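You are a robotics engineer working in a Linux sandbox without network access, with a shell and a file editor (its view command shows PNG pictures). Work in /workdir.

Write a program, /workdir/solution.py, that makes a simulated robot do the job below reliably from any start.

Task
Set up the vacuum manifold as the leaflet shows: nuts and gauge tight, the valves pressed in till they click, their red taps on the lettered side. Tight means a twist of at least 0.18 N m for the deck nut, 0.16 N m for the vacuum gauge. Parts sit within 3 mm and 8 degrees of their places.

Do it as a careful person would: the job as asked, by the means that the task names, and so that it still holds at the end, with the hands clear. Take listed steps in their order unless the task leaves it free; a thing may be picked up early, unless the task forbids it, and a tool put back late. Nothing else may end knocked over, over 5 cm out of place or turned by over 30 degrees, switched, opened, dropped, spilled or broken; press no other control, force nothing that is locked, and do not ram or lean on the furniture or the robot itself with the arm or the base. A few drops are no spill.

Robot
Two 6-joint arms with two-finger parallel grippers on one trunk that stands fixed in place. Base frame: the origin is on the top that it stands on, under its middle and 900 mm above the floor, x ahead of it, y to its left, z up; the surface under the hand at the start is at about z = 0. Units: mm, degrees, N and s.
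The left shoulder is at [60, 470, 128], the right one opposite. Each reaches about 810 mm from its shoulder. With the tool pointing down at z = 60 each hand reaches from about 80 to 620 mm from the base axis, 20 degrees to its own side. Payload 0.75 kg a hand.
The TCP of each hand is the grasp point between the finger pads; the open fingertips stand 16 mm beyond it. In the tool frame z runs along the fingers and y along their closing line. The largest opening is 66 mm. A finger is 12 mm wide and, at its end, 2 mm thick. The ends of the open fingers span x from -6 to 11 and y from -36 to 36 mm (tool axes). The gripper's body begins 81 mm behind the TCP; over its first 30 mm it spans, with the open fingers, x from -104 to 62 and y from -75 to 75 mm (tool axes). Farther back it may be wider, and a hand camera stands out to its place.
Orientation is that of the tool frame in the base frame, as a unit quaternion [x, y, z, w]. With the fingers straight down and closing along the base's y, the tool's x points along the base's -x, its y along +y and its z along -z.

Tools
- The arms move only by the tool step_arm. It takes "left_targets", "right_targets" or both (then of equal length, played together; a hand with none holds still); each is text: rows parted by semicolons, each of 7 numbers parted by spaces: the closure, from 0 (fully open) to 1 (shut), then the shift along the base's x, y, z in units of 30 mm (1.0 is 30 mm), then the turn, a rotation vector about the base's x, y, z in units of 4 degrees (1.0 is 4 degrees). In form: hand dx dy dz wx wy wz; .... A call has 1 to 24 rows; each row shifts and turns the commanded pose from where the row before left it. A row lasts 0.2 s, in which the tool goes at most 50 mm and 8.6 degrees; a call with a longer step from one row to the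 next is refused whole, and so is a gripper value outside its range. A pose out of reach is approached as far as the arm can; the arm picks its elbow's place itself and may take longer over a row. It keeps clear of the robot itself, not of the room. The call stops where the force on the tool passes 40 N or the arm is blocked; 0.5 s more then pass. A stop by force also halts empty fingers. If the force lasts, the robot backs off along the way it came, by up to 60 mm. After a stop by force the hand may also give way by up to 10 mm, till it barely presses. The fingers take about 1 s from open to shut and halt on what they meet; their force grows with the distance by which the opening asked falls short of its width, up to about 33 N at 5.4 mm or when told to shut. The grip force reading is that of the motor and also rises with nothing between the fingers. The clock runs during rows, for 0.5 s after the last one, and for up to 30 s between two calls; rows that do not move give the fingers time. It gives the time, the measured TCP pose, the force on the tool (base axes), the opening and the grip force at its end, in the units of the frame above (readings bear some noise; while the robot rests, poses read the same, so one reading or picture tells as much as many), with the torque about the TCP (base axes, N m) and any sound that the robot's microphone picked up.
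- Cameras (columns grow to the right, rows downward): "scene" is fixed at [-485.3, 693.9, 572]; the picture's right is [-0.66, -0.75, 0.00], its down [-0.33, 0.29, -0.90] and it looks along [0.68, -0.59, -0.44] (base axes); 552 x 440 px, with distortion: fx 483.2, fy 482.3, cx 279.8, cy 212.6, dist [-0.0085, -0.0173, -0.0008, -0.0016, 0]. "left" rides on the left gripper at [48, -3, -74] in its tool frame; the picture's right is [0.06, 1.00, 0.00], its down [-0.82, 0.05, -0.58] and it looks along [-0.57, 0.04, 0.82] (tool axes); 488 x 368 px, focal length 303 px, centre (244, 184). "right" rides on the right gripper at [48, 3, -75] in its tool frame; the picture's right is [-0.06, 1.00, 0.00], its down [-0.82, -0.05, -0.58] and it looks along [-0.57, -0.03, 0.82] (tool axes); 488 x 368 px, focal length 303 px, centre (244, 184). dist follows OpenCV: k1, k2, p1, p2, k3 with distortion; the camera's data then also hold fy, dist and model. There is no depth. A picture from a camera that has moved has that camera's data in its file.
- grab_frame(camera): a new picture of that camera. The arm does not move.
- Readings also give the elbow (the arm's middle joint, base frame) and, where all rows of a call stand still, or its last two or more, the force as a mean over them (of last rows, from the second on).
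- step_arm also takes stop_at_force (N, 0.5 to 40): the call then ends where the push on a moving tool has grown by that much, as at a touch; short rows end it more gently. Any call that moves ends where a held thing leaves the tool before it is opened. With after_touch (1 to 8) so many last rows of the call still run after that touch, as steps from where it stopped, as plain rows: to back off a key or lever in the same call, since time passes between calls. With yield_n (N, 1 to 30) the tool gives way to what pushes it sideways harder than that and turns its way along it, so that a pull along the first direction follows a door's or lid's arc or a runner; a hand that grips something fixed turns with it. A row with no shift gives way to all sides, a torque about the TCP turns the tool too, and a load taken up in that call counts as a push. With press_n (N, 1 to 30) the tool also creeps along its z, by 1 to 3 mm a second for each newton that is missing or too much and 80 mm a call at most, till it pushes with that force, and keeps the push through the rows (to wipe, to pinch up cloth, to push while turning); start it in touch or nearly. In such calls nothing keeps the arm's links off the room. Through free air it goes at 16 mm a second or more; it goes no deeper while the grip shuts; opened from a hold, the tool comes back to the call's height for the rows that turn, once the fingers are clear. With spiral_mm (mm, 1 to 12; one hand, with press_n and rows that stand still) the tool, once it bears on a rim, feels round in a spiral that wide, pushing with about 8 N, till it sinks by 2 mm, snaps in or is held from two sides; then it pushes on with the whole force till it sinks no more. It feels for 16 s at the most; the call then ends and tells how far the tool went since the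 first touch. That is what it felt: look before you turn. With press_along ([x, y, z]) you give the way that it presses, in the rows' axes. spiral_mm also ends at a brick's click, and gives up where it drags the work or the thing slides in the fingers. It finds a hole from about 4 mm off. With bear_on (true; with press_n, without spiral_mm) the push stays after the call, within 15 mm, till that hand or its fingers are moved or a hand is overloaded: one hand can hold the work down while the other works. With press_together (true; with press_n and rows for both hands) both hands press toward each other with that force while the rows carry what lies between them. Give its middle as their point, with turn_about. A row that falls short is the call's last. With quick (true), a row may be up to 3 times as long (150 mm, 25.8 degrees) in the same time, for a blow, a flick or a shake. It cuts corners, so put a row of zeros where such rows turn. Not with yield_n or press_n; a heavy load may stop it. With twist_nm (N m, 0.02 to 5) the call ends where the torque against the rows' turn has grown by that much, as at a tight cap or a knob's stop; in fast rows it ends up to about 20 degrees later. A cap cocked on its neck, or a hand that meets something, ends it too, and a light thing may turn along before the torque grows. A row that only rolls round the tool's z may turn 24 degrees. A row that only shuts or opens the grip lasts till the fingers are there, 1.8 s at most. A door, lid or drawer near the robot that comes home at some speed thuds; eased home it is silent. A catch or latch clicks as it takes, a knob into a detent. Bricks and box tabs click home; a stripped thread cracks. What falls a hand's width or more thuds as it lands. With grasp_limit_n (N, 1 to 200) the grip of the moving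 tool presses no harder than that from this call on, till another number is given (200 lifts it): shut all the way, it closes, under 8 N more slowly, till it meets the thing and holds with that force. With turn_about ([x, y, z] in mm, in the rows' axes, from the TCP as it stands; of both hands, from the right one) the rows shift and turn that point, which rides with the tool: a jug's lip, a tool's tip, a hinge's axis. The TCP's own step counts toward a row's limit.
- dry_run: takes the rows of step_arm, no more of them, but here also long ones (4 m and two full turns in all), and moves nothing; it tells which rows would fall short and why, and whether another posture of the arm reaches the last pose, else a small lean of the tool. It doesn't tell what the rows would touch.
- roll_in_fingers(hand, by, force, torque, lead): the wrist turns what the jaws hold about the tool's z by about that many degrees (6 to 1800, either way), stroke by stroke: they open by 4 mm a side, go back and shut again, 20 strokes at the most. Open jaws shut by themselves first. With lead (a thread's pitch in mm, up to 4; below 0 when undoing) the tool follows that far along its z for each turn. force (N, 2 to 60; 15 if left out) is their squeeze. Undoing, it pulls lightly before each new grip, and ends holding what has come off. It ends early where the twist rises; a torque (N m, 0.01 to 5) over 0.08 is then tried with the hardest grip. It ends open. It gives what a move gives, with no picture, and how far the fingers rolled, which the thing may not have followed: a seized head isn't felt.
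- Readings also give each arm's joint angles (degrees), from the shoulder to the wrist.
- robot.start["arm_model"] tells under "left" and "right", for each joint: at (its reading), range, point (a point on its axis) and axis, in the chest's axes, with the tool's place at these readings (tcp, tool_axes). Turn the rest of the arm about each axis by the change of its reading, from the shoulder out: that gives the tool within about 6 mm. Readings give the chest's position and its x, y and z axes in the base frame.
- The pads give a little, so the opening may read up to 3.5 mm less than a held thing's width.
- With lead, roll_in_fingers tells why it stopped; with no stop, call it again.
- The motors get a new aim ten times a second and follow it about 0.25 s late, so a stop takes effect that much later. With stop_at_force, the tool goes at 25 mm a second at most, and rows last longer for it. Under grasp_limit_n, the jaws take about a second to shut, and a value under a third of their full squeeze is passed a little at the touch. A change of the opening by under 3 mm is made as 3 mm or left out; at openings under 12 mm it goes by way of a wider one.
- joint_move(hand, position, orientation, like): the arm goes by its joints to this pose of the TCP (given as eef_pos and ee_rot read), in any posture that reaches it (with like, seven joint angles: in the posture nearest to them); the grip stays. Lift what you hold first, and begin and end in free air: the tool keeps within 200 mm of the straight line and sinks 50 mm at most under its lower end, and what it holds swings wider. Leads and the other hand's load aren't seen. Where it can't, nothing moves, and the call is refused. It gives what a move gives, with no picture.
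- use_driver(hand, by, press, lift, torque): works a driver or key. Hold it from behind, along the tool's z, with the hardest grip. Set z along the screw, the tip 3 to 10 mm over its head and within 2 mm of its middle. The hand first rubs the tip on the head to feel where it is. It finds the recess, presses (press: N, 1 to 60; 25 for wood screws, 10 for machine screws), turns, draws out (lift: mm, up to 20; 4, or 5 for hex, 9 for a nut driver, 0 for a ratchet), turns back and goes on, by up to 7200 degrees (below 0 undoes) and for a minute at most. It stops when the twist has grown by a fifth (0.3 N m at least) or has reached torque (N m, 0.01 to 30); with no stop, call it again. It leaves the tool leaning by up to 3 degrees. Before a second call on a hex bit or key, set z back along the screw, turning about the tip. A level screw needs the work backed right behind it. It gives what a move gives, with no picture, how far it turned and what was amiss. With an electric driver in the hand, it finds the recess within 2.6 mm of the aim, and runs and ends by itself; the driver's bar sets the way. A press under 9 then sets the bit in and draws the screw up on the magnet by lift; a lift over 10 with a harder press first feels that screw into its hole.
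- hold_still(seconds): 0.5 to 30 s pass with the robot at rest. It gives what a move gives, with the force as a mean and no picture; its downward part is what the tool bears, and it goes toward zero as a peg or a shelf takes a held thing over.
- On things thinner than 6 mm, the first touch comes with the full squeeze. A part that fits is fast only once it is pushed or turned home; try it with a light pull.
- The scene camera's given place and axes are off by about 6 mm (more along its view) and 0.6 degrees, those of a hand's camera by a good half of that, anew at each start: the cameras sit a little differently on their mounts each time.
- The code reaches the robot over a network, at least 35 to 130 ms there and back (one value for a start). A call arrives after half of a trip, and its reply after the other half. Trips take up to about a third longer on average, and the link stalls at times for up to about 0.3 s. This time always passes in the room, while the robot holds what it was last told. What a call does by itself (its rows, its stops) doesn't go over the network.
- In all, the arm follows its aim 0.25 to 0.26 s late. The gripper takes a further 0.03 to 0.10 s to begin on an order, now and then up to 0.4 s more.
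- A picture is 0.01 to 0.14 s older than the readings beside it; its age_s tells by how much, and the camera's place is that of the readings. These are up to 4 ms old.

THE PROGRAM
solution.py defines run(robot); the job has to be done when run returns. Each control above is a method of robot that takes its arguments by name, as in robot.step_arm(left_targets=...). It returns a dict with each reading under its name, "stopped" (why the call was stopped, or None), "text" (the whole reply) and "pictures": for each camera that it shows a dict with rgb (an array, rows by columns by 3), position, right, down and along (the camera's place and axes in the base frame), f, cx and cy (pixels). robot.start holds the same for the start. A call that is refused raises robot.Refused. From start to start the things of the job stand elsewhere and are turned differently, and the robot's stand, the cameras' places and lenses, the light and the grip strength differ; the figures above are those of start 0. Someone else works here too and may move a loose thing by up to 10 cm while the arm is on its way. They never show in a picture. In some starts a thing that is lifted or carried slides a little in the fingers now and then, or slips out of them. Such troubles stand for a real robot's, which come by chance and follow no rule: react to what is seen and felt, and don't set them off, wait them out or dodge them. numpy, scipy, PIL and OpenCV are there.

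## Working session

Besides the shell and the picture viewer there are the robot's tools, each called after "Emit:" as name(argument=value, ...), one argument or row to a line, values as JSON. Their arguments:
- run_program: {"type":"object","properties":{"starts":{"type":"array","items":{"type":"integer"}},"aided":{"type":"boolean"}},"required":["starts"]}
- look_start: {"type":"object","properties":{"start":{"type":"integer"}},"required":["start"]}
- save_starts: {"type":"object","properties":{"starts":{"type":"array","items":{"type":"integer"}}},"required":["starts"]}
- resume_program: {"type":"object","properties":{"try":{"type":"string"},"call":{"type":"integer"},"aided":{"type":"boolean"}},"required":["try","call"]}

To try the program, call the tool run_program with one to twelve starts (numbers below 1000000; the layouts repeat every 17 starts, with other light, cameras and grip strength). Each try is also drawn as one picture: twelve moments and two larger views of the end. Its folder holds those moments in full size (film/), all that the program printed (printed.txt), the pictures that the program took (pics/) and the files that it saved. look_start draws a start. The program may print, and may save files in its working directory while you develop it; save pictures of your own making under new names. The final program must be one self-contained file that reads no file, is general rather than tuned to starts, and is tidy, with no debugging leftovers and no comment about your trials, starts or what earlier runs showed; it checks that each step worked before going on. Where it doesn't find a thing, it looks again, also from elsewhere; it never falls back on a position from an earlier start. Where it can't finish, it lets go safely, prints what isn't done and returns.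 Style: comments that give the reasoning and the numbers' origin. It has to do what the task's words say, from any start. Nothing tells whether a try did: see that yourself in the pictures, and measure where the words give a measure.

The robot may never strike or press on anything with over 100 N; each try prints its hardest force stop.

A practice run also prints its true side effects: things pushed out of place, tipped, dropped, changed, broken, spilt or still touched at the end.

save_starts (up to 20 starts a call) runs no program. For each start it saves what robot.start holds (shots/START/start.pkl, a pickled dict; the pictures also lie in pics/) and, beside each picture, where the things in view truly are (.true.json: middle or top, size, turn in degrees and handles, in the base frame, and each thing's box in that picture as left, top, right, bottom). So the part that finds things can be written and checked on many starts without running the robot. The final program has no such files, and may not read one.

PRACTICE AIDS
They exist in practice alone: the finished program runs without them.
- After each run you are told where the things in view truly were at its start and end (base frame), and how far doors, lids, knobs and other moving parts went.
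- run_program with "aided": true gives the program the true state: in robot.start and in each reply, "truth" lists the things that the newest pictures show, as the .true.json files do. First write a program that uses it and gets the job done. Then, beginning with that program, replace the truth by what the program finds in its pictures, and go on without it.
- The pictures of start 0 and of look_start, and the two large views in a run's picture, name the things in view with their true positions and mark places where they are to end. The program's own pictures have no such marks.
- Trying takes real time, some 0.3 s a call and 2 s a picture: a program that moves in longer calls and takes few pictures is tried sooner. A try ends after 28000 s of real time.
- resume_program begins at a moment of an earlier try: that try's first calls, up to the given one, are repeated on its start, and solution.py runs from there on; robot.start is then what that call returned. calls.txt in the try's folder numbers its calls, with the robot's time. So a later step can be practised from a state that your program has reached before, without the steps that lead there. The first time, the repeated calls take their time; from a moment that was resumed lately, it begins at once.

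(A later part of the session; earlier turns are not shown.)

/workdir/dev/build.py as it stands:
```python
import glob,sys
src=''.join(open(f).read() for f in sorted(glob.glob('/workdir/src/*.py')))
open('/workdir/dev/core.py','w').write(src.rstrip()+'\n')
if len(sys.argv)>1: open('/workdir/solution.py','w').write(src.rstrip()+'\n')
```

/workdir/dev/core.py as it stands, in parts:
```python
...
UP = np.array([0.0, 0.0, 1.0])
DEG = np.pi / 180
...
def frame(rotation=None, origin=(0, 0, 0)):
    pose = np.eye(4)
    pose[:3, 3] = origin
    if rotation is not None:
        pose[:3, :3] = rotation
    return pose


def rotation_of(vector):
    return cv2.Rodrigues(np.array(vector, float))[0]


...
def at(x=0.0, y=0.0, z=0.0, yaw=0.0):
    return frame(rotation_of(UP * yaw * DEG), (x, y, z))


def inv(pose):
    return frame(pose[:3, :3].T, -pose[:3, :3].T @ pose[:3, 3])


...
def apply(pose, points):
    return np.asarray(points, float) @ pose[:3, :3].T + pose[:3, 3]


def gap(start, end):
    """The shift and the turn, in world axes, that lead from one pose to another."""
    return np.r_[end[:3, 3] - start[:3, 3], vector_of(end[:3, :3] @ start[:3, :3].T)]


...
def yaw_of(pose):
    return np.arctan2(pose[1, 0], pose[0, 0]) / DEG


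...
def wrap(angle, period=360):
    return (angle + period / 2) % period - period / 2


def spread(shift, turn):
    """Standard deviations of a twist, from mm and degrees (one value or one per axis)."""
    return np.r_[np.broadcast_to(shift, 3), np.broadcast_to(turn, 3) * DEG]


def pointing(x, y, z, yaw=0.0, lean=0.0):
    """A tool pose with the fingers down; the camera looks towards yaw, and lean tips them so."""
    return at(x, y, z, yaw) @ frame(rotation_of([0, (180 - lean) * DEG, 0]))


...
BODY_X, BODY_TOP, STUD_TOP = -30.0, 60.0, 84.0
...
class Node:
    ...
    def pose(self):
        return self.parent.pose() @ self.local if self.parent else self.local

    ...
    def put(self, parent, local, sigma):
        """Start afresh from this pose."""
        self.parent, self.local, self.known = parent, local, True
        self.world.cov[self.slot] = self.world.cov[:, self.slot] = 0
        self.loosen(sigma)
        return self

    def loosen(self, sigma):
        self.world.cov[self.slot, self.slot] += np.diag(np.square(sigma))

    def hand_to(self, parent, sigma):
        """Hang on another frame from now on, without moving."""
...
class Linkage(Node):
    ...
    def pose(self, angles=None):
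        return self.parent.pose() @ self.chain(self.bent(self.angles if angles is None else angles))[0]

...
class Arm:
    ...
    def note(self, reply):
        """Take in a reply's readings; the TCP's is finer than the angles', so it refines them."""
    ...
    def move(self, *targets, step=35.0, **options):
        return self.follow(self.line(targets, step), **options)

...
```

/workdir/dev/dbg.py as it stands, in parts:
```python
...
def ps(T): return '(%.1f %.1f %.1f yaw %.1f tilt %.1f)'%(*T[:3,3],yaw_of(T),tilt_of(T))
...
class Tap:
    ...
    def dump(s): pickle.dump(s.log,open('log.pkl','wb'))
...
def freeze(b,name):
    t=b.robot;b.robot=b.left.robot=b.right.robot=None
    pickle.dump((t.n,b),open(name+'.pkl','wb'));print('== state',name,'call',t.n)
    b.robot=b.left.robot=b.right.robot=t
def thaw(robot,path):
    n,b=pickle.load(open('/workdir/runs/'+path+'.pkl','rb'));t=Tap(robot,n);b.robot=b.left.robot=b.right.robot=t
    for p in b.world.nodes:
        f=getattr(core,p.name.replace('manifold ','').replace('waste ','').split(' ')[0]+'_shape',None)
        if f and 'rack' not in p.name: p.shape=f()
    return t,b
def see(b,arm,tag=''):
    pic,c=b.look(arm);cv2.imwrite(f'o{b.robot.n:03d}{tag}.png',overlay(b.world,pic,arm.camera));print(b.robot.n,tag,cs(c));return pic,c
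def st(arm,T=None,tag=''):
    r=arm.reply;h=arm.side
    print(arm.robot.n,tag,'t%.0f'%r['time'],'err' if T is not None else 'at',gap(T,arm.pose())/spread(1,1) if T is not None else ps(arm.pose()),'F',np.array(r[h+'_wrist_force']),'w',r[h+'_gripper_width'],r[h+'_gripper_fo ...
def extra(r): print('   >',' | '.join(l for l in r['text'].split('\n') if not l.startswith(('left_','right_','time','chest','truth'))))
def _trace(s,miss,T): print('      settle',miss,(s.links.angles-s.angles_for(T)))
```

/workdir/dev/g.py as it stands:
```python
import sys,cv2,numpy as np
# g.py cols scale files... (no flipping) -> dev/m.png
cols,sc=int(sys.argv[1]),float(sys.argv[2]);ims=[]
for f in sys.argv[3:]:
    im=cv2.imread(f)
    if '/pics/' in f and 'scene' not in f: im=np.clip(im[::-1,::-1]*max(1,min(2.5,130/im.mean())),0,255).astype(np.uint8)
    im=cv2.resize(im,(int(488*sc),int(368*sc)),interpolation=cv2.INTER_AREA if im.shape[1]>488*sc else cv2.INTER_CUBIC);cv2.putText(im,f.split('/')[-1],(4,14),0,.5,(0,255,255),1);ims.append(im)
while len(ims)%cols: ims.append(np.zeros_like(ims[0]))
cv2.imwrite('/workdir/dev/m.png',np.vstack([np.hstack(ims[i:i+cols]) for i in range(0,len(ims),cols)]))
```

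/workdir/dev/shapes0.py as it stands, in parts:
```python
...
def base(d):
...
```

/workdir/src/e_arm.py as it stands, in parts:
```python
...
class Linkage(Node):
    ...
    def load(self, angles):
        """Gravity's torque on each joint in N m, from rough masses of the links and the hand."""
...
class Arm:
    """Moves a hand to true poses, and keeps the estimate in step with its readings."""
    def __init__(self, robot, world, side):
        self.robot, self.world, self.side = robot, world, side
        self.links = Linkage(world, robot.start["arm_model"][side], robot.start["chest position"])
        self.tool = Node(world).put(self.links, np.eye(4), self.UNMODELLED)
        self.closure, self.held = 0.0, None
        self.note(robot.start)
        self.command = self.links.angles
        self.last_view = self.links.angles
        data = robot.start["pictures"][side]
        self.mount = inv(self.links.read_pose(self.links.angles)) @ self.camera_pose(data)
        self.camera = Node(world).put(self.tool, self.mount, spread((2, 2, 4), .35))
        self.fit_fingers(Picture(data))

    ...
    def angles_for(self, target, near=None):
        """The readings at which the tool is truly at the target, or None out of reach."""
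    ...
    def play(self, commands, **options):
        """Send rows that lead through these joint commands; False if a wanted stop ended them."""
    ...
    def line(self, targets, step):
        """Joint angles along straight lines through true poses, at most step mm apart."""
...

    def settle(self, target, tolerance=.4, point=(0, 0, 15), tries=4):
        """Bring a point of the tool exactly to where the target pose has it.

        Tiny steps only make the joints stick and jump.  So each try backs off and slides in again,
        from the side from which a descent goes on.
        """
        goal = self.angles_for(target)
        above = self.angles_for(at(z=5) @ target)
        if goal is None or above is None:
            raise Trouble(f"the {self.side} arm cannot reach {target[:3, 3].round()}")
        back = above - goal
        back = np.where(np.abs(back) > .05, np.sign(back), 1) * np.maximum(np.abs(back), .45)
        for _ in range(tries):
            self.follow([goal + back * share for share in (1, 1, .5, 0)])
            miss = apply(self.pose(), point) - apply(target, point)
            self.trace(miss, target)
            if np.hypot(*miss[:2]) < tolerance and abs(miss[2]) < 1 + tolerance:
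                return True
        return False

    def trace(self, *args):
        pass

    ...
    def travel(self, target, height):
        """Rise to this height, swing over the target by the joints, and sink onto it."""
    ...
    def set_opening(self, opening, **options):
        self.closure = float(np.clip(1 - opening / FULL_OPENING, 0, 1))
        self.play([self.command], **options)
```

```bash
cd /workdir; cat runs/012_start0/printed.txt
```

```text
move 112.5 [-0.21 -0.92 -0.89 -0.38 -0.09 -0.1 ] [291.3, 190.7, 164.5] [1.2, -0.3, 1.2] [-0.11, -0.19, -0.04] [-0.7, -0.6, -0.2]
hold 113.7 [-0.2  -0.81 -0.82 -0.27 -0.02 -0.1 ] [290.6, 190.8, 163.4] [1.2, 0.7, 0.6] [-0.12, -0.19, -0.04] [0.5, -0.5, 0.9]
hold 114.8 [-0.2  -0.79 -0.78 -0.28 -0.   -0.1 ] [290.5, 191.0, 163.1] [-0.5, 1.4, 0.0] [-0.11, -0.15, -0.06] [-0.7, 0.4, 0.0]
hold 115.9 [-0.21 -0.75 -0.74 -0.28  0.   -0.1 ] [290.4, 191.2, 162.6] [-1.0, 0.2, 0.6] [-0.05, -0.12, -0.02] [-0.3, 0.8, -1.1]
hold 117.0 [-0.2  -0.73 -0.7  -0.28  0.   -0.1 ] [290.3, 191.3, 162.3] [-0.9, 0.6, -0.8] [-0.08, -0.13, -0.05] [-0.1, 0.1, -0.4]
hold 118.1 [-0.19 -0.72 -0.67 -0.27  0.02 -0.1 ] [290.1, 191.4, 162.1] [-0.3, 0.8, 0.6] [-0.09, -0.17, -0.07] [-0.5, -0.9, -0.3]
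hold 119.2 [-0.16 -0.65 -0.69 -0.26  0.07 -0.1 ] [289.9, 191.3, 161.7] [0.4, 0.3, -0.7] [-0.08, -0.17, -0.08] [-0.9, 0.2, 0.4]
hold 120.4 [-0.13 -0.63 -0.67 -0.29  0.07 -0.1 ] [289.8, 191.3, 161.5] [0.8, 0.4, -1.0] [-0.04, -0.14, -0.03] [-0.2, -0.1, 0.0]
hold 121.5 [-0.13 -0.64 -0.62 -0.29  0.04 -0.1 ] [289.7, 191.4, 161.3] [-0.5, 1.1, -1.1] [-0.07, -0.13, -0.06] [-0.6, -1.0, 0.4]
move 123.3 [-0.32 -0.61 -1.2  -0.19  0.1  -0.4 ] [291.9, 190.0, 164.1] [0.9, -0.4, 0.5] [-0.12, -0.21, -0.03] [-0.8, 0.2, -0.2]
zero 124.2 [-0.28 -0.57 -1.1  -0.17  0.08 -0.4 ] [291.4, 190.1, 163.3] [1.8, 0.2, 1.1] [-0.1, -0.17, -0.07] [-0.4, -0.5, -0.3]
zero 125.0 [-0.28 -0.56 -1.05 -0.16  0.1  -0.4 ] [291.2, 190.3, 163.0] [0.6, -0.8, 1.6] [-0.08, -0.15, 0.0] [-1.3, -0.1, -0.5]
zero 125.8 [-0.28 -0.57 -1.   -0.16  0.07 -0.4 ] [291.1, 190.4, 162.8] [1.3, -0.3, -0.1] [-0.14, -0.19, -0.05] [0.1, -0.3, -0.5]
zero 126.6 [-0.25 -0.59 -0.95 -0.2   0.12 -0.4 ] [290.8, 190.7, 162.6] [-0.3, -0.1, 0.7] [-0.1, -0.19, -0.03] [-0.1, 0.3, 0.4]
zero 127.5 [-0.25 -0.55 -0.94 -0.2   0.16 -0.4 ] [290.7, 190.8, 162.4] [1.1, 0.2, -0.3] [-0.09, -0.12, -0.03] [-0.8, 0.7, -0.7]
zero 128.3 [-0.24 -0.54 -0.92 -0.2   0.17 -0.4 ] [290.6, 190.9, 162.2] [-0.1, 0.0, -1.0] [-0.1, -0.11, -0.03] [-0.6, -0.4, -0.3]
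zero 129.1 [-0.23 -0.5  -0.91 -0.19  0.19 -0.4 ] [290.5, 190.9, 161.9] [-0.4, 1.7, -0.2] [-0.07, -0.11, -0.04] [-0.3, -0.4, 0.8]
zero 129.9 [-0.23 -0.5  -0.89 -0.19  0.2  -0.4 ] [290.4, 191.0, 161.8] [-0.5, -1.0, -1.0] [-0.05, -0.14, -0.06] [0.3, -0.4, 0.3]
move 131.8 [ 0.09 -1.27 -0.51 -0.38  0.07  0.4 ] [288.3, 191.5, 164.7] [1.3, 0.1, 1.1] [-0.06, -0.1, -0.03] [0.0, -0.7, 0.2]
hold 132.9 [ 0.14 -1.25 -0.4  -0.31  0.06  0.5 ] [287.6, 191.5, 164.0] [-0.3, -0.4, 2.4] [-0.05, -0.11, -0.06] [0.0, -1.0, 0.4]
hold 134.0 [ 0.15 -1.21 -0.39 -0.3   0.1   0.5 ] [287.4, 191.6, 163.7] [-0.2, 0.1, 0.6] [-0.04, -0.1, -0.04] [0.6, -0.8, 0.0]
hold 135.1 [ 0.16 -1.19 -0.38 -0.3   0.1   0.5 ] [287.3, 191.6, 163.5] [-1.3, 1.0, -0.3] [-0.02, -0.1, -0.06] [0.8, 0.1, 0.4]
hold 136.2 [ 0.17 -1.2  -0.31 -0.29  0.08  0.5 ] [287.1, 191.7, 163.2] [-0.2, 1.1, 0.6] [0.0, -0.1, 0.0] [0.2, 0.3, -0.3]
hold 137.4 [ 0.17 -1.15 -0.3  -0.29  0.06  0.5 ] [287.1, 191.7, 162.8] [-0.4, 0.8, 0.0] [-0.02, -0.08, -0.04] [-0.3, -0.6, -0.4]
hold 138.5 [ 0.18 -1.14 -0.26 -0.28  0.08  0.5 ] [286.9, 191.8, 162.6] [-0.7, 1.0, 0.9] [-0.01, -0.05, -0.07] [0.2, 0.1, 0.2]
hold 139.6 [ 0.19 -1.15 -0.22 -0.28  0.04  0.5 ] [286.8, 191.8, 162.4] [-0.8, 2.0, -0.6] [-0.02, -0.05, -0.05] [0.5, 0.4, -0.3]
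hold 140.7 [ 0.21 -1.11 -0.21 -0.27  0.09  0.5 ] [286.6, 191.9, 162.1] [-0.1, 0.6, -0.4] [0.0, -0.12, -0.05] [-0.7, -0.3, 0.3]
move 142.6 [-0.23 -0.81 -0.98 -0.39  0.01 -0.3 ] [291.5, 190.7, 164.3] [1.2, -0.3, 0.9] [-0.1, -0.17, -0.06] [-0.2, -0.2, -0.8]
zero 143.4 [-0.17 -0.76 -0.96 -0.41  0.1  -0.2 ] [291.0, 190.8, 163.8] [0.2, 0.0, 1.2] [-0.08, -0.19, -0.02] [-0.7, 0.3, -0.4]
zero 144.2 [-0.14 -0.73 -0.91 -0.4   0.1  -0.2 ] [290.7, 190.8, 163.4] [0.6, 0.4, 0.5] [-0.08, -0.13, -0.02] [-0.2, 0.6, -0.1]
zero 145.0 [-0.13 -0.71 -0.9  -0.39  0.1  -0.2 ] [290.6, 190.8, 163.2] [0.5, -0.1, 0.1] [-0.11, -0.15, -0.02] [-1.1, -0.3, -0.4]
zero 145.8 [-0.12 -0.7  -0.86 -0.39  0.11 -0.2 ] [290.4, 190.9, 162.9] [0.3, 1.2, 0.1] [-0.09, -0.11, -0.07] [-0.3, 0.1, 0.2]
zero 146.7 [-0.12 -0.69 -0.82 -0.39  0.07 -0.2 ] [290.4, 190.9, 162.7] [-1.0, -0.2, 0.4] [-0.04, -0.11, -0.02] [0.1, -0.3, 0.4]
zero 147.5 [-0.11 -0.67 -0.81 -0.38  0.07 -0.2 ] [290.3, 190.9, 162.5] [0.4, 0.6, 0.4] [-0.05, -0.14, -0.01] [0.5, -0.3, 0.0]
zero 148.3 [-0.11 -0.66 -0.78 -0.38  0.08 -0.2 ] [290.2, 191.0, 162.3] [0.3, 0.3, -1.3] [-0.04, -0.11, -0.06] [-1.0, 0.5, -0.5]
zero 149.1 [-0.1  -0.66 -0.77 -0.37  0.08 -0.2 ] [290.1, 191.0, 162.2] [-0.1, 0.6, 0.2] [-0.08, -0.14, -0.06] [-0.8, -0.1, -0.2]
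move 151.0 [-0.41 -0.42 -1.24 -0.28 -0.02 -0.2 ] [293.0, 190.0, 163.1] [1.3, -0.2, 0.4] [-0.12, -0.16, -0.04] [0.6, 1.4, -0.4]
tiny 151.8 [-0.3  -0.33 -1.14 -0.18  0.14 -0.2 ] [291.6, 190.1, 162.0] [0.9, -0.4, 0.7] [-0.09, -0.16, -0.07] [0.1, 0.1, 0.7]
tiny 152.6 [-0.26 -0.27 -1.15 -0.21  0.21 -0.2 ] [291.4, 190.1, 161.7] [1.7, -0.1, 0.9] [-0.13, -0.13, -0.07] [-1.0, 0.4, 0.6]
tiny 153.4 [-0.25 -0.3  -1.08 -0.2   0.2  -0.2 ] [291.1, 190.3, 161.5] [2.1, -1.3, 0.0] [-0.12, -0.2, -0.04] [-0.1, 0.3, -0.2]
tiny 154.2 [-0.24 -0.28 -1.05 -0.2   0.21 -0.2 ] [291.0, 190.4, 161.2] [0.7, -0.5, 1.3] [-0.1, -0.17, -0.02] [0.5, -0.3, 0.5]
tiny 155.1 [-0.24 -0.28 -1.01 -0.19  0.24 -0.2 ] [290.8, 190.6, 161.0] [1.0, -2.2, 0.6] [-0.1, -0.16, 0.01] [-0.7, 0.3, 0.3]
tiny 155.9 [-0.23 -0.27 -0.98 -0.19  0.28 -0.2 ] [290.6, 190.8, 160.8] [-0.2, -0.9, -0.7] [-0.11, -0.15, 0.0] [0.3, 0.2, -1.1]
tiny 156.7 [-0.23 -0.26 -0.97 -0.19  0.29 -0.2 ] [290.5, 190.8, 160.7] [0.1, 0.2, -0.9] [-0.08, -0.16, -0.04] [-0.3, 0.5, 0.0]
tiny 157.5 [-0.22 -0.23 -0.97 -0.19  0.33 -0.2 ] [290.4, 190.9, 160.5] [0.5, 0.2, 1.1] [-0.06, -0.13, -0.07] [0.0, 0.4, 0.0]
tiny 158.3 [-0.22 -0.24 -0.92 -0.19  0.3  -0.2 ] [290.3, 191.0, 160.3] [1.6, -0.2, -0.1] [-0.03, -0.06, -0.03] [-0.4, -0.5, -0.4]
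tiny 159.2 [-0.22 -0.23 -0.9  -0.19  0.31 -0.2 ] [290.2, 191.1, 160.1] [0.7, -1.1, -0.7] [-0.04, -0.09, -0.04] [-0.4, -0.5, 0.4]
tiny 160.0 [-0.21 -0.22 -0.88 -0.18  0.31 -0.2 ] [290.1, 191.1, 160.0] [0.5, 0.6, -1.0] [0.0, -0.12, -0.01] [-0.5, -0.4, 0.8]
tiny 160.8 [-0.2  -0.21 -0.87 -0.17  0.31 -0.2 ] [290.0, 191.1, 159.8] [0.0, -0.4, -0.2] [-0.02, -0.05, -0.02] [0.2, -0.6, 0.3]
hold5 166.4 [-0.17 -0.21 -0.74 -0.16  0.34 -0.1 ] [289.4, 191.5, 159.2] [0.0, 1.0, -1.6] [0.02, -0.04, 0.0] [-0.4, -0.3, 0.3]
hold5 172.1 [-0.17 -0.18 -0.69 -0.11  0.34 -0.1 ] [289.1, 191.6, 158.7] [-0.5, 0.7, -1.6] [0.01, -0.05, -0.03] [0.3, -0.4, 0.0]
hold5 177.7 [-0.17 -0.13 -0.67 -0.11  0.33 -0.1 ] [289.1, 191.6, 158.3] [-0.6, 0.3, -1.3] [0.04, -0.05, -0.02] [-0.4, -0.5, 0.4]
hold5 183.3 [-0.15 -0.11 -0.66 -0.1   0.32 -0.1 ] [289.0, 191.5, 158.1] [-0.9, 1.7, -2.2] [0.05, 0.0, -0.03] [0.7, 0.1, -0.2]
hold5 188.9 [-0.14 -0.09 -0.65 -0.1   0.32 -0.1 ] [288.9, 191.5, 157.9] [-1.1, 0.2, -1.5] [0.04, -0.04, -0.03] [0.4, 0.1, -0.9]
hold5 194.5 [-0.14 -0.06 -0.66 -0.1   0.35 -0.1 ] [288.9, 191.5, 157.8] [-0.8, 1.6, -0.9] [-0.02, -0.04, -0.01] [-1.0, 0.4, 0.2]
```

```bash
cd /workdir; cat > solution.py <<'E'
import sys; sys.path.insert(0,'/workdir/dev')
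from dbg import *
def run(robot):
    t,b=thaw(robot,'010_start0/s3');L=b.left
    def rest():
        r=t.hold_still(seconds=25);L.note(r);return np.array(r['left_eef_pos']),np.array(r['left_ee_rot'])
    try:
        L.move(at(z=40)@L.pose(),step=15)
        rest();p,q=rest()
        for s in (.1,.3,.6,1.2,2.5,5):
          for n in (1,1,12,12):
            t.step_arm(left_targets=';'.join([f'1 0 0 {s/30:.6f} 0 0 0;1 0 0 {-s/30:.6f} 0 0 0']*n))
            p2,q2=rest();print(s,n,p2-p,(q2-q)*114.6);p,q=p2,q2
    finally: t.dump()
E
```

```text
(no output)
```

Emit:
resume_program(
  try="010_start0",
  call=74,
)

```text
start 0: the program ran to its end; ended at 854 s after 51 calls; force stops 0; side effects: vm deck is still touched; picture: runs/013_start0/film.png
truly, at the start (base frame, mm): manifold base middle [272.0, 159.0, 42.0], turned -104.0 degrees; waste trough middle [259.0, -90.0, 22.0], turned 28.0 degrees; manifold deck middle [290.0, 379.0, 6.0], turned -1.0 degrees; spin column middle [211.0, 528.0, 26.0], turned -97.0 degrees; column funnel middle [152.0, -205.0, 34.0], turned -92.0 degrees; spin column middle [255.0, 522.0, 26.0], turned -97.0 degrees; column funnel middle [197.0, -206.0, 34.0], turned -92.0 degrees; spin column middle [300.0, 517.0, 26.0], turned -97.0 degrees; column funnel middle [242.0, -207.0, 34.0], turned -92.0 degrees; spin column middle [345.0, 512.0, 26.0], turned -97.0 degrees; column funnel middle [287.0, -209.0, 34.0], turned -92.0 degrees; deck nut middle [96.0, -242.0, 8.0], turned -82.0 degrees; deck nut middle [226.0, -322.0, 8.0], turned -101.0 degrees; vacuum gauge middle [342.0, -308.0, 18.0], turned -58.0 degrees; luer valve middle [202.0, 483.0, 29.0], turned -97.0 degrees; luer valve middle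 [247.0, 478.0, 29.0], turned -97.0 degrees
truly, at the end (base frame, mm): manifold base middle [272.0, 159.0, 42.0], turned -104.0 degrees; waste trough middle [280.0, 189.0, 36.0], turned 76.0 degrees; manifold deck middle [284.0, 189.0, 146.0], turned -104.0 degrees; spin column middle [211.0, 528.0, 26.0], turned -97.0 degrees; column funnel middle [152.0, -205.0, 34.0], turned -92.0 degrees; spin column middle [255.0, 522.0, 26.0], turned -97.0 degrees; column funnel middle [197.0, -206.0, 34.0], turned -92.0 degrees; spin column middle [300.0, 517.0, 26.0], turned -97.0 degrees; column funnel middle [242.0, -207.0, 34.0], turned -92.0 degrees; spin column middle [345.0, 512.0, 26.0], turned -97.0 degrees; column funnel middle [287.0, -209.0, 34.0], turned -92.0 degrees; deck nut middle [96.0, -242.0, 8.0], turned -82.0 degrees; deck nut middle [226.0, -322.0, 8.0], turned -101.0 degrees; vacuum gauge middle [342.0, -308.0, 18.0], turned -58.0 degrees; luer valve middle [202.0, 483.0, 29.0], turned -97.0 degrees; luer valve middle [247.0, 478.0, 29.0], turned -97.0 degrees
0.1 1 [-0.5 -0.6  1.7] [0.   0.   0.11 0.23]
0.1 1 [ 0.4 -0.1  1.1] [ 0.    0.   -0.11  0.  ]
0.1 12 [-0.5  0.3 -0.3] [ 0.   -0.11  0.    0.  ]
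0.1 12 [0.3 0.6 0.6] [0.   0.11 0.   0.  ]
0.3 1 [0.  0.1 0.3] [0. 0. 0. 0.]
0.3 1 [-0.4 -0.2 -0.2] [ 0.   -0.11  0.    0.  ]
0.3 12 [ 0.  -1.   0.8] [0.   0.   0.   0.11]
0.3 12 [ 0.5  0.3 -0.2] [0. 0. 0. 0.]
0.6 1 [ 0.2  0.4 -0.2] [0.   0.11 0.   0.  ]
0.6 1 [ 0.  -1.1  0.6] [ 0.   -0.11  0.    0.  ]
0.6 12 [-0.9  1.  -0.9] [ 0.    0.    0.   -0.11]
0.6 12 [ 0.7 -0.3  0. ] [0.   0.11 0.   0.11]
1.2 1 [ 1.1 -0.9  0.8] [0.   0.   0.   0.11]
1.2 1 [ 0.1  0.3 -0.5] [ 0.    0.    0.   -0.11]
1.2 12 [-1.3  0.8 -0.1] [ 0.   -0.11  0.11 -0.11]
1.2 12 [-0.1 -0.5 -0.1] [ 0.    0.   -0.11  0.11]
2.5 1 [0.3 0.  0.4] [0. 0. 0. 0.]
2.5 1 [ 0.7  0.5 -0.6] [0.   0.11 0.   0.  ]
2.5 12 [-0.1 -0.1  1. ] [ 0.    0.    0.   -0.11]
2.5 12 [-0.6  0.  -0.5] [ 0.   -0.11  0.    0.  ]
5 1 [ 0.3  0.2 -0.3] [0.   0.11 0.   0.  ]
5 1 [-0.1  0.2 -0.2] [0. 0. 0. 0.]
5 12 [-0.6  0.3  0.3] [0. 0. 0. 0.]
5 12 [ 1.2 -0.5  1. ] [0.   0.   0.   0.11]
```

```bash
cd /workdir; python - <<'E'
import pickle
log=pickle.load(open('/workdir/runs/010_start0/log.pkl','rb'))
r=log[76][2];print([k for k in r]);print({k:v for k,v in r['pictures']['left'].items() if k!='rgb'}); print(r['text'][:600])
print(log[75][2]['left_eef_pos'],log[75][2]['time'])
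import re
s=open('src/e_arm.py').read()
a=s.index('    def settle(');b=s.index('    def trace(')
s=s[:a]+'''    def glide(self, *targets, step=4.0, **options):
        """Shift the command by as much as it is to these poses, so that the lags stay as they are."""
        bias = self.command - self.links.angles
        return self.play([angles + bias for angles in self.line(targets, step)], **options)

    def settle(self, target, tolerance=.4, point=(0, 0, 15), tries=6):
        """Bring a point of the tool exactly to where the target pose has it.

        Tiny steps vanish in the joints' friction.  So each try backs off and slides in again along
        the same slant, which moves the waist too, and makes up for most of the last miss.
        """
        side = np.cross(UP, target[:3, 3] - self.links.shoulder)
        back = frame(None, 12 * UP + 3.5 * side / np.linalg.norm(side))
        if np.abs(gap(self.pose(), target) / spread(4, 1)).max() > 1:
            self.move(back @ target)
            self.move(target, step=4)
        for attempt in range(tries):
            pose = self.pose()
            miss = apply(target, point) - apply(pose, point)
            turn = gap(pose, target)[3:]
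            self.trace(miss, turn / DEG)
            if np.hypot(*miss[:2]) < tolerance and abs(miss[2]) < 1 + tolerance and attempt:
                return True
            gain = .6 if attempt else .9      # every move has some 0.4 mm of noise of its own
            aim = frame(rotation_of(.7 * gain * turn) @ pose[:3, :3], pose[:3, 3])
            aim[:3, 3] += apply(pose, point) + gain * miss - apply(aim, point)
            bias = self.command - self.links.angles
            low, high = (self.line([p], 99)[-1] + bias for p in (aim, back @ aim))
            self.play([low + share * (high - low) for share in (1, 1, .75, .5, .25, 0)])
        return False

'''+s[b:]
open('src/e_arm.py','w').write(s)
s=open('dev/dbg.py').read()
s=s.replace("def _trace(s,miss,T): print('      settle',miss,(s.links.angles-s.angles_for(T)))","def _trace(s,miss,turn): print('      settle',miss,turn)")
open('dev/dbg.py','w').write(s)
E
python dev/build.py; cat > solution.py <<'E'
import sys; sys.path.insert(0,'/workdir/dev')
from dbg import *
import dbg
Arm.trace=dbg._trace
def run(robot):
    t,b=thaw(robot,'010_start0/s3');L=b.left;d=b.deck
    try:
        P=lambda z,y=0,x=0:b.base.pose()@at(BODY_X+x,y,z,0)@inv(d.local)
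        L.move(P(100));L.move(P(100,-55,-40));print(ps(b.base.pose()));see(b,L);print(ps(b.base.pose()))
        L.move(P(100,55,-40));see(b,L);print(ps(b.base.pose()))
        L.move(P(100,0,0))
        L.settle(P(87),.01);L.settle(P(87))
        freeze(b,'s4')
        for k in range(8):
            L.glide(at(z=-2)@L.pose(),step=2);st(L,P(87))
        see(b,L)
    finally: t.dump()
E
```

```text
['stopped', 'text', 'taken', 'pictures']
{'position': array([291.2, 235.5, 179.5]), 'right': array([ 0.9778, -0.2094,  0.0105]), 'down': array([-0.1838, -0.8321,  0.5232]), 'along': array([-0.1008, -0.5136, -0.8521]), 'f': 302.6, 'cx': 244.0, 'cy': 184.0, 'age_s': 0.038}
taken
[283.1, 192.9, 102.6] 111.0
```

Emit:
resume_program(
  try="010_start0",
  call=74,
)

```text
start 0: the program ran to its end; ended at 146 s after 29 calls; force stops 0; side effects: vm deck is still touched; picture: runs/014_start0/film.png
truly, at the start (base frame, mm): manifold base middle [272.0, 159.0, 42.0], turned -104.0 degrees; waste trough middle [259.0, -90.0, 22.0], turned 28.0 degrees; manifold deck middle [290.0, 379.0, 6.0], turned -1.0 degrees; spin column middle [211.0, 528.0, 26.0], turned -97.0 degrees; column funnel middle [152.0, -205.0, 34.0], turned -92.0 degrees; spin column middle [255.0, 522.0, 26.0], turned -97.0 degrees; column funnel middle [197.0, -206.0, 34.0], turned -92.0 degrees; spin column middle [300.0, 517.0, 26.0], turned -97.0 degrees; column funnel middle [242.0, -207.0, 34.0], turned -92.0 degrees; spin column middle [345.0, 512.0, 26.0], turned -97.0 degrees; column funnel middle [287.0, -209.0, 34.0], turned -92.0 degrees; deck nut middle [96.0, -242.0, 8.0], turned -82.0 degrees; deck nut middle [226.0, -322.0, 8.0], turned -101.0 degrees; vacuum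 gauge middle [342.0, -308.0, 18.0], turned -58.0 degrees; luer valve middle [202.0, 483.0, 29.0], turned -97.0 degrees; luer valve middle [247.0, 478.0, 29.0], turned -97.0 degrees
truly, at the end (base frame, mm): manifold base middle [272.0, 159.0, 42.0], turned -104.0 degrees; waste trough middle [280.0, 189.0, 36.0], turned 76.0 degrees; manifold deck middle [279.0, 188.0, 83.0], turned -104.0 degrees; spin column middle [211.0, 528.0, 26.0], turned -97.0 degrees; column funnel middle [152.0, -205.0, 34.0], turned -92.0 degrees; spin column middle [255.0, 522.0, 26.0], turned -97.0 degrees; column funnel middle [197.0, -206.0, 34.0], turned -92.0 degrees; spin column middle [300.0, 517.0, 26.0], turned -97.0 degrees; column funnel middle [242.0, -207.0, 34.0], turned -92.0 degrees; spin column middle [345.0, 512.0, 26.0], turned -97.0 degrees; column funnel middle [287.0, -209.0, 34.0], turned -92.0 degrees; deck nut middle [96.0, -242.0, 8.0], turned -82.0 degrees; deck nut middle [226.0, -322.0, 8.0], turned -101.0 degrees; vacuum gauge middle [342.0, -308.0, 18.0], turned -58.0 degrees; luer valve middle [202.0, 483.0, 29.0], turned -97.0 degrees; luer valve middle [247.0, 478.0, 29.0], turned -97.0 degrees
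(281.4 157.5 -0.2 yaw -104.1 tilt 0.2)
77  deck:365/378 manifold base:187/222 waste trough:112/113
(281.3 157.5 -0.2 yaw -104.1 tilt 0.2)
79  deck:368/378 manifold base:185/212 waste trough:95/95
(281.2 157.4 -0.2 yaw -104.1 tilt 0.2)
      settle [ 0.84 -1.32  0.38] [ 0.1  -0.14  0.02]
      settle [-0.45  0.31  0.53] [-0.08 -0.19 -0.21]
      settle [-1.37 -0.61  0.84] [-0.12 -0.22 -0.31]
      settle [-0.1   0.48  0.43] [-0.19 -0.25 -0.24]
      settle [-0.34 -0.74  2.85] [-0.22 -0.16 -0.29]
      settle [-0.68  0.59  1.13] [-0.13  0.01  0.17]
      settle [ 0.9  -0.55  2.98] [-0.33 -0.14  0.16]
      settle [-1.17 -0.11  0.14] [-0.15 -0.14 -0.16]
      settle [-0.87 -0.2   0.84] [-0.13 -0.08 -0.1 ]
      settle [-0.33  0.38  0.42] [-0.16 -0.11 -0.09]
      settle [ 0.61 -0.34  1.05] [-0.27 -0.23 -0.06]
      settle [ 1.2  -0.82  2.66] [-0.23 -0.21  0.06]
== state s4 call 94
95  t140 err [ 0.8  -1.4  -0.55 -0.27 -0.19 -0.04] F [ 2.6 -3.8  0.4] w 57.6 32.3  
96  t141 err [ 0.39 -1.9  -0.84 -0.3  -0.22 -0.04] F [ 4.3 -2.8  0.4] w 57.6 33.1  
97  t141 err [ 0.62 -2.   -1.82 -0.44 -0.33 -0.03] F [ 1.9 -0.9  2.9] w 57.6 33.1  
98  t142 err [ 0.42 -1.79 -2.94 -0.44 -0.43 -0.  ] F [ 1.1 -2.   1.7] w 57.6 33.0  
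99  t143 err [-0.06 -0.99 -5.54 -0.48 -0.46  0.  ] F [ 2.2 -1.9  1. ] w 57.6 32.6  
100  t144 err [ 0.06 -1.19 -6.03 -0.61 -0.55 -0.  ] F [ 2.4 -1.4  0.9] w 57.6 33.1  
101  t145 err [-0.33 -0.98 -7.42 -0.64 -0.57 -0.02] F [ 2.  -1.   2.9] w 57.6 33.1  
102  t146 err [-0.42 -0.77 -9.01 -0.71 -0.62 -0.02] F [0.9 0.2 1.7] w 57.6 33.1  
103  deck:369/377
```

```bash
cd /workdir; head -12 runs/014_start0/printed.txt; python dev/g.py 3 1 runs/014_start0/o*.png
```

```text
(281.4 157.5 -0.2 yaw -104.1 tilt 0.2)
77  deck:365/378 manifold base:187/222 waste trough:112/113
(281.3 157.5 -0.2 yaw -104.1 tilt 0.2)
79  deck:368/378 manifold base:185/212 waste trough:95/95
(281.2 157.4 -0.2 yaw -104.1 tilt 0.2)
      settle [ 0.84 -1.32  0.38] [ 0.1  -0.14  0.02]
      settle [-0.45  0.31  0.53] [-0.08 -0.19 -0.21]
      settle [-1.37 -0.61  0.84] [-0.12 -0.22 -0.31]
      settle [-0.1   0.48  0.43] [-0.19 -0.25 -0.24]
      settle [-0.34 -0.74  2.85] [-0.22 -0.16 -0.29]
      settle [-0.68  0.59  1.13] [-0.13  0.01  0.17]
      settle [ 0.9  -0.55  2.98] [-0.33 -0.14  0.16]
```

View /workdir/dev/m.png

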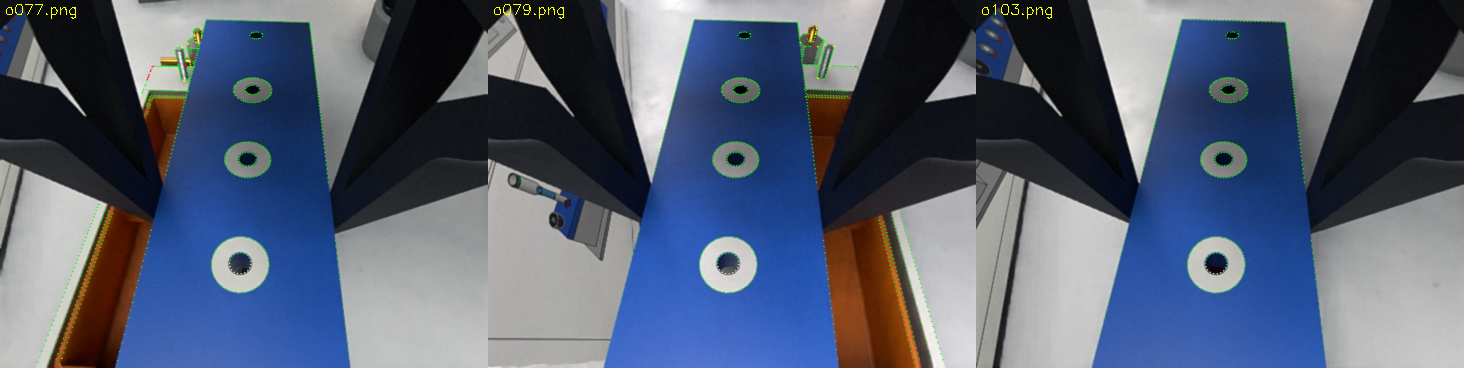

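```bash
cd /workdir; python - <<'E'
s=open('src/e_arm.py').read()
s=s.replace("back = frame(None, 12 * UP + 3.5 * side / np.linalg.norm(side))","back = frame(None, 22 * UP + 4 * side / np.linalg.norm(side))")
s=s.replace("for share in (1, 1, .75, .5, .25, 0)])","for share in (1, 1, .65, .4, .22, .1, 0)])")
open('src/e_arm.py','w').write(s)
E
python dev/build.py; cat > solution.py <<'E'
import sys; sys.path.insert(0,'/workdir/dev')
from dbg import *
import dbg
Arm.trace=dbg._trace
def run(robot):
    t,b=thaw(robot,'014_start0/s4');L=b.left;R=b.right;d=b.deck
    try:
        P=lambda z,y=0,x=0:b.base.pose()@at(BODY_X+x,y,z,0)@inv(d.local)
        L.settle(P(87),.5)
        L.glide(P(50),step=4,stop_at_force=10);st(L,P(60))
        L.set_opening(66);d.hand_to(b.base,spread(1,1));L.move(at(z=50)@L.pose(),step=15);see(b,L);print(ps(d.local))
        L.travel(pointing(300,380,220,0),200)
        n=b.nuts[0]
        G=lambda dz,yaw=60:pointing(*n.pose()[:2,3],3+dz,yaw)@at(-2.4,0,-17)
        R.set_opening(44);R.travel(G(70),200);see(b,R);R.settle(G(20),.6);see(b,R)
        R.glide(G(0),step=6);st(R,G(0));R.set_opening(0);st(R,G(0));n.hand_to(R.tool,spread(1,1));see(b,R)
        R.move(at(z=40)@R.pose(),step=15);n.loosen(spread(1,3));see(b,R);print(ps(n.local))
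        S=lambda dz:pointing(140,-60,3+dz,30)@at(-2.4,0,-17)
        R.travel(S(15),120);see(b,R);R.move(S(-6),step=4,stop_at_force=6);st(R,S(0));R.set_opening(40);n.hand_to(None,spread(1,1));R.move(at(z=50)@R.pose(),step=15);see(b,R);print(ps(n.pose()))
        R.travel(pointing(300,-380,220,30),200)
        n.put(None,at(*n.pose()[:2,3]),spread((8,8,.2),.1))
        L.set_opening(44);L.travel(G(70,-60),180);see(b,L);L.settle(G(20,-60),.6);see(b,L);freeze(b,'s5')
        L.glide(G(0,-60),step=6);st(L,G(0,-60));L.set_opening(0);st(L,G(0,-60));n.hand_to(L.tool,spread(1,1));see(b,L)
        L.move(at(z=40)@L.pose(),step=15);n.loosen(spread(1,3));see(b,L);print(ps(n.local))
        def P(z):
            T=b.base.pose()@at(BODY_X+105,0,z)@inv(n.local);p=apply(b.base.pose(),(BODY_X+105,0,0))
            return at(*p)@at(yaw=wrap(-14-yaw_of(T)+180))@at(*-p)@T
        L.travel(P(105),150);see(b,L);L.settle(P(88));see(b,L);print(ps(n.local));freeze(b,'s6')
    finally: t.dump()
E
```

```text
(no output)
```

Emit:
resume_program(
  try="014_start0",
  call=94,
)

```text
start 0: the program ran to its end; ended at 232 s after 58 calls; force stops 0; side effects: vm nut0 is still touched; picture: runs/015_start0/film.png
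truly, at the start (base frame, mm): manifold base middle [272.0, 159.0, 42.0], turned -104.0 degrees; waste trough middle [259.0, -90.0, 22.0], turned 28.0 degrees; manifold deck middle [290.0, 379.0, 6.0], turned -1.0 degrees; spin column middle [211.0, 528.0, 26.0], turned -97.0 degrees; column funnel middle [152.0, -205.0, 34.0], turned -92.0 degrees; spin column middle [255.0, 522.0, 26.0], turned -97.0 degrees; column funnel middle [197.0, -206.0, 34.0], turned -92.0 degrees; spin column middle [300.0, 517.0, 26.0], turned -97.0 degrees; column funnel middle [242.0, -207.0, 34.0], turned -92.0 degrees; spin column middle [345.0, 512.0, 26.0], turned -97.0 degrees; column funnel middle [287.0, -209.0, 34.0], turned -92.0 degrees; deck nut middle [96.0, -242.0, 8.0], turned -82.0 degrees; deck nut middle [226.0, -322.0, 8.0], turned -101.0 degrees; vacuum gauge middle [342.0, -308.0, 18.0], turned -58.0 degrees; luer valve middle [202.0, 483.0, 29.0], turned -97.0 degrees; luer valve middle [247.0, 478.0, 29.0], turned -97.0 degrees
truly, at the end (base frame, mm): manifold base middle [272.0, 159.0, 42.0], turned -104.0 degrees; manifold deck middle [278.0, 190.0, 66.0], turned -104.0 degrees; spin column middle [211.0, 528.0, 26.0], turned -97.0 degrees; column funnel middle [152.0, -205.0, 34.0], turned -92.0 degrees; spin column middle [255.0, 522.0, 26.0], turned -97.0 degrees; column funnel middle [197.0, -206.0, 34.0], turned -92.0 degrees; spin column middle [300.0, 517.0, 26.0], turned -97.0 degrees; column funnel middle [242.0, -207.0, 34.0], turned -92.0 degrees; spin column middle [345.0, 512.0, 26.0], turned -97.0 degrees; column funnel middle [287.0, -209.0, 34.0], turned -92.0 degrees; deck nut middle [254.0, 87.0, 96.0], turned -65.0 degrees; deck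 nut middle [226.0, -322.0, 8.0], turned -101.0 degrees; vacuum gauge middle [342.0, -308.0, 18.0], turned -58.0 degrees; luer valve middle [202.0, 483.0, 29.0], turned -97.0 degrees; luer valve middle [247.0, 478.0, 29.0], turned -97.0 degrees; luer valve middle [292.0, 473.0, 29.0], turned -97.0 degrees
.14 -0.07 -1.89] [ 0.4   0.17 -0.19]
101  t154 err [-0.71  0.55 -0.24 -0.07 -0.25  0.04] F [-0.3  2.5 -2.2] w 57.6 32.5 stopped in row 10 (left hand): the force on the tool changed by as much as was asked; the commanded pose now lies on the row's line, as far along as the tool got 
104  manifold base:284/305 deck:358/360
(-29.8 -1.0 59.8 yaw -0.0 tilt 0.4)
108  funnel rack:59/62 funnel 1:118/153 nut 1:75/113 manifold base:40/40
      settle [ 1.48 -1.15 -0.61] [-0.02 -0.13 -0.11]
      settle [ 2.06 -1.1   0.12] [-0.31 -0.18 -0.07]
      settle [-0.41 -1.37 -0.53] [-0.14 -0.13 -0.04]
      settle [ 0.2   0.29 -0.3 ] [-0.01  0.13 -0.01]
114  funnel rack:59/59 funnel 1:86/121 nut 1:78/139
115  t177 err [ 0.84 -2.28 -0.49  0.04  0.23  0.17] F [0.2 0.1 2.8] w 44.0 0.2  
116  t178 err [ 0.74 -2.48 -0.72 -0.06  0.2   0.17] F [-0.1  0.1  6.8] w 24.6 33.2  
117  nut 1:71/92 funnel rack:42/43 funnel 1:11/11
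119  funnel rack:36/36 funnel 1:53/72 nut 1:62/93
(1.0 -0.1 19.3 yaw -122.2 tilt 0.9)
121  nut 1:60/93 manifold base:52/63
122  t185 err [ 0.57  0.08 -0.87 -0.38 -0.1   0.11] F [-0.3 -2.2 -0.4] w 24.4 32.8 stopped in row 4 (right hand): the force on the tool changed by as much as was asked; the commanded pose now lies on the row's line, as far along as the tool got 
125  manifold base:165/251 nut 1:92/127
(141.1 -60.0 0.7 yaw -27.7 tilt 1.6)
129  funnel rack:111/111 funnel 1:33/34 funnel 2:20/20 nut 1:89/116 manifold base:36/48
      settle [-0.92 -0.79 -3.57] [ 0.85  0.33 -0.19]
      settle [-1.36 -1.19 -0.86] [0.14 0.24 0.17]
      settle [-0.84 -0.32 -2.95] [0.05 0.2  0.12]
      settle [ 0.37 -0.59 -0.75] [0.07 0.23 0.16]
      settle [-0.15  0.21  0.05] [0.12 0.22 0.11]
136  nut 1:88/135 funnel rack:66/66
== state s5 call 136
137  t210 err [-1.    1.03  0.54 -0.1  -0.04 -0.12] F [ 0.5 -3.2  3.8] w 44.0 0.1  
138  t212 err [-1.68  0.99 -0.33 -0.1   0.24 -0.01] F [ 0.8 -7.5 12. ] w 24.4 33.4  
139  nut 1:77/90
141  nut 1:61/91 funnel rack:65/65 funnel 2:6/9
(0.8 -0.0 19.4 yaw 120.0 tilt 0.2)
143  manifold base:204/259 deck:304/313 nut 1:50/91
      settle [ 0.39 -2.72 -2.83] [ 0.45  0.03 -0.12]
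      settle [-0.38  0.18 -1.17] [-0.14  0.16 -0.12]
      settle [ 0.67 -1.06  1.57] [-0.36  0.07 -0.16]
      settle [-0.59  0.17  0.12] [-0.11  0.18  0.26]
      settle [ 0.15 -1.33  3.14] [-0.24 -0.01 -0.23]
      settle [-0.62  1.14 -0.13] [0.12 0.2  0.24]
152  manifold base:188/234 deck:270/273 nut 1:53/92
(0.8 -0.0 19.5 yaw 120.0 tilt 0.1)
== state s6 call 152
```

```bash
cd /workdir; head -32 runs/015_start0/printed.txt; python dev/g.py 4 .8 runs/015_start0/o*.png
```

```text
      settle [-0.45  0.51 -0.28] [-0.08 -0.05  0.11]
      settle [ 0.29 -0.44  0.6 ] [0.09 0.03 0.07]
      settle [-0.05  0.3  -2.07] [0.31 0.23 0.03]
      settle [-0.09  0.74 -1.59] [0.46 0.33 0.05]
      settle [-0.28 -0.19 -1.98] [ 0.37  0.26 -0.25]
      settle [ 0.14 -0.07 -1.89] [ 0.4   0.17 -0.19]
101  t154 err [-0.71  0.55 -0.24 -0.07 -0.25  0.04] F [-0.3  2.5 -2.2] w 57.6 32.5 stopped in row 10 (left hand): the force on the tool changed by as much as was asked; the commanded pose now lies on the row's line, as far along as the tool got 
104  manifold base:284/305 deck:358/360
(-29.8 -1.0 59.8 yaw -0.0 tilt 0.4)
108  funnel rack:59/62 funnel 1:118/153 nut 1:75/113 manifold base:40/40
      settle [ 1.48 -1.15 -0.61] [-0.02 -0.13 -0.11]
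      settle [ 2.06 -1.1   0.12] [-0.31 -0.18 -0.07]
      settle [-0.41 -1.37 -0.53] [-0.14 -0.13 -0.04]
      settle [ 0.2   0.29 -0.3 ] [-0.01  0.13 -0.01]
114  funnel rack:59/59 funnel 1:86/121 nut 1:78/139
115  t177 err [ 0.84 -2.28 -0.49  0.04  0.23  0.17] F [0.2 0.1 2.8] w 44.0 0.2  
116  t178 err [ 0.74 -2.48 -0.72 -0.06  0.2   0.17] F [-0.1  0.1  6.8] w 24.6 33.2  
117  nut 1:71/92 funnel rack:42/43 funnel 1:11/11
119  funnel rack:36/36 funnel 1:53/72 nut 1:62/93
(1.0 -0.1 19.3 yaw -122.2 tilt 0.9)
121  nut 1:60/93 manifold base:52/63
122  t185 err [ 0.57  0.08 -0.87 -0.38 -0.1   0.11] F [-0.3 -2.2 -0.4] w 24.4 32.8 stopped in row 4 (right hand): the force on the tool changed by as much as was asked; the commanded pose now lies on the row's line, as far along as the tool got 
125  manifold base:165/251 nut 1:92/127
(141.1 -60.0 0.7 yaw -27.7 tilt 1.6)
129  funnel rack:111/111 funnel 1:33/34 funnel 2:20/20 nut 1:89/116 manifold base:36/48
      settle [-0.92 -0.79 -3.57] [ 0.85  0.33 -0.19]
      settle [-1.36 -1.19 -0.86] [0.14 0.24 0.17]
      settle [-0.84 -0.32 -2.95] [0.05 0.2  0.12]
      settle [ 0.37 -0.59 -0.75] [0.07 0.23 0.16]
      settle [-0.15  0.21  0.05] [0.12 0.22 0.11]
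136  nut 1:88/135 funnel rack:66/66
== state s5 call 136
```

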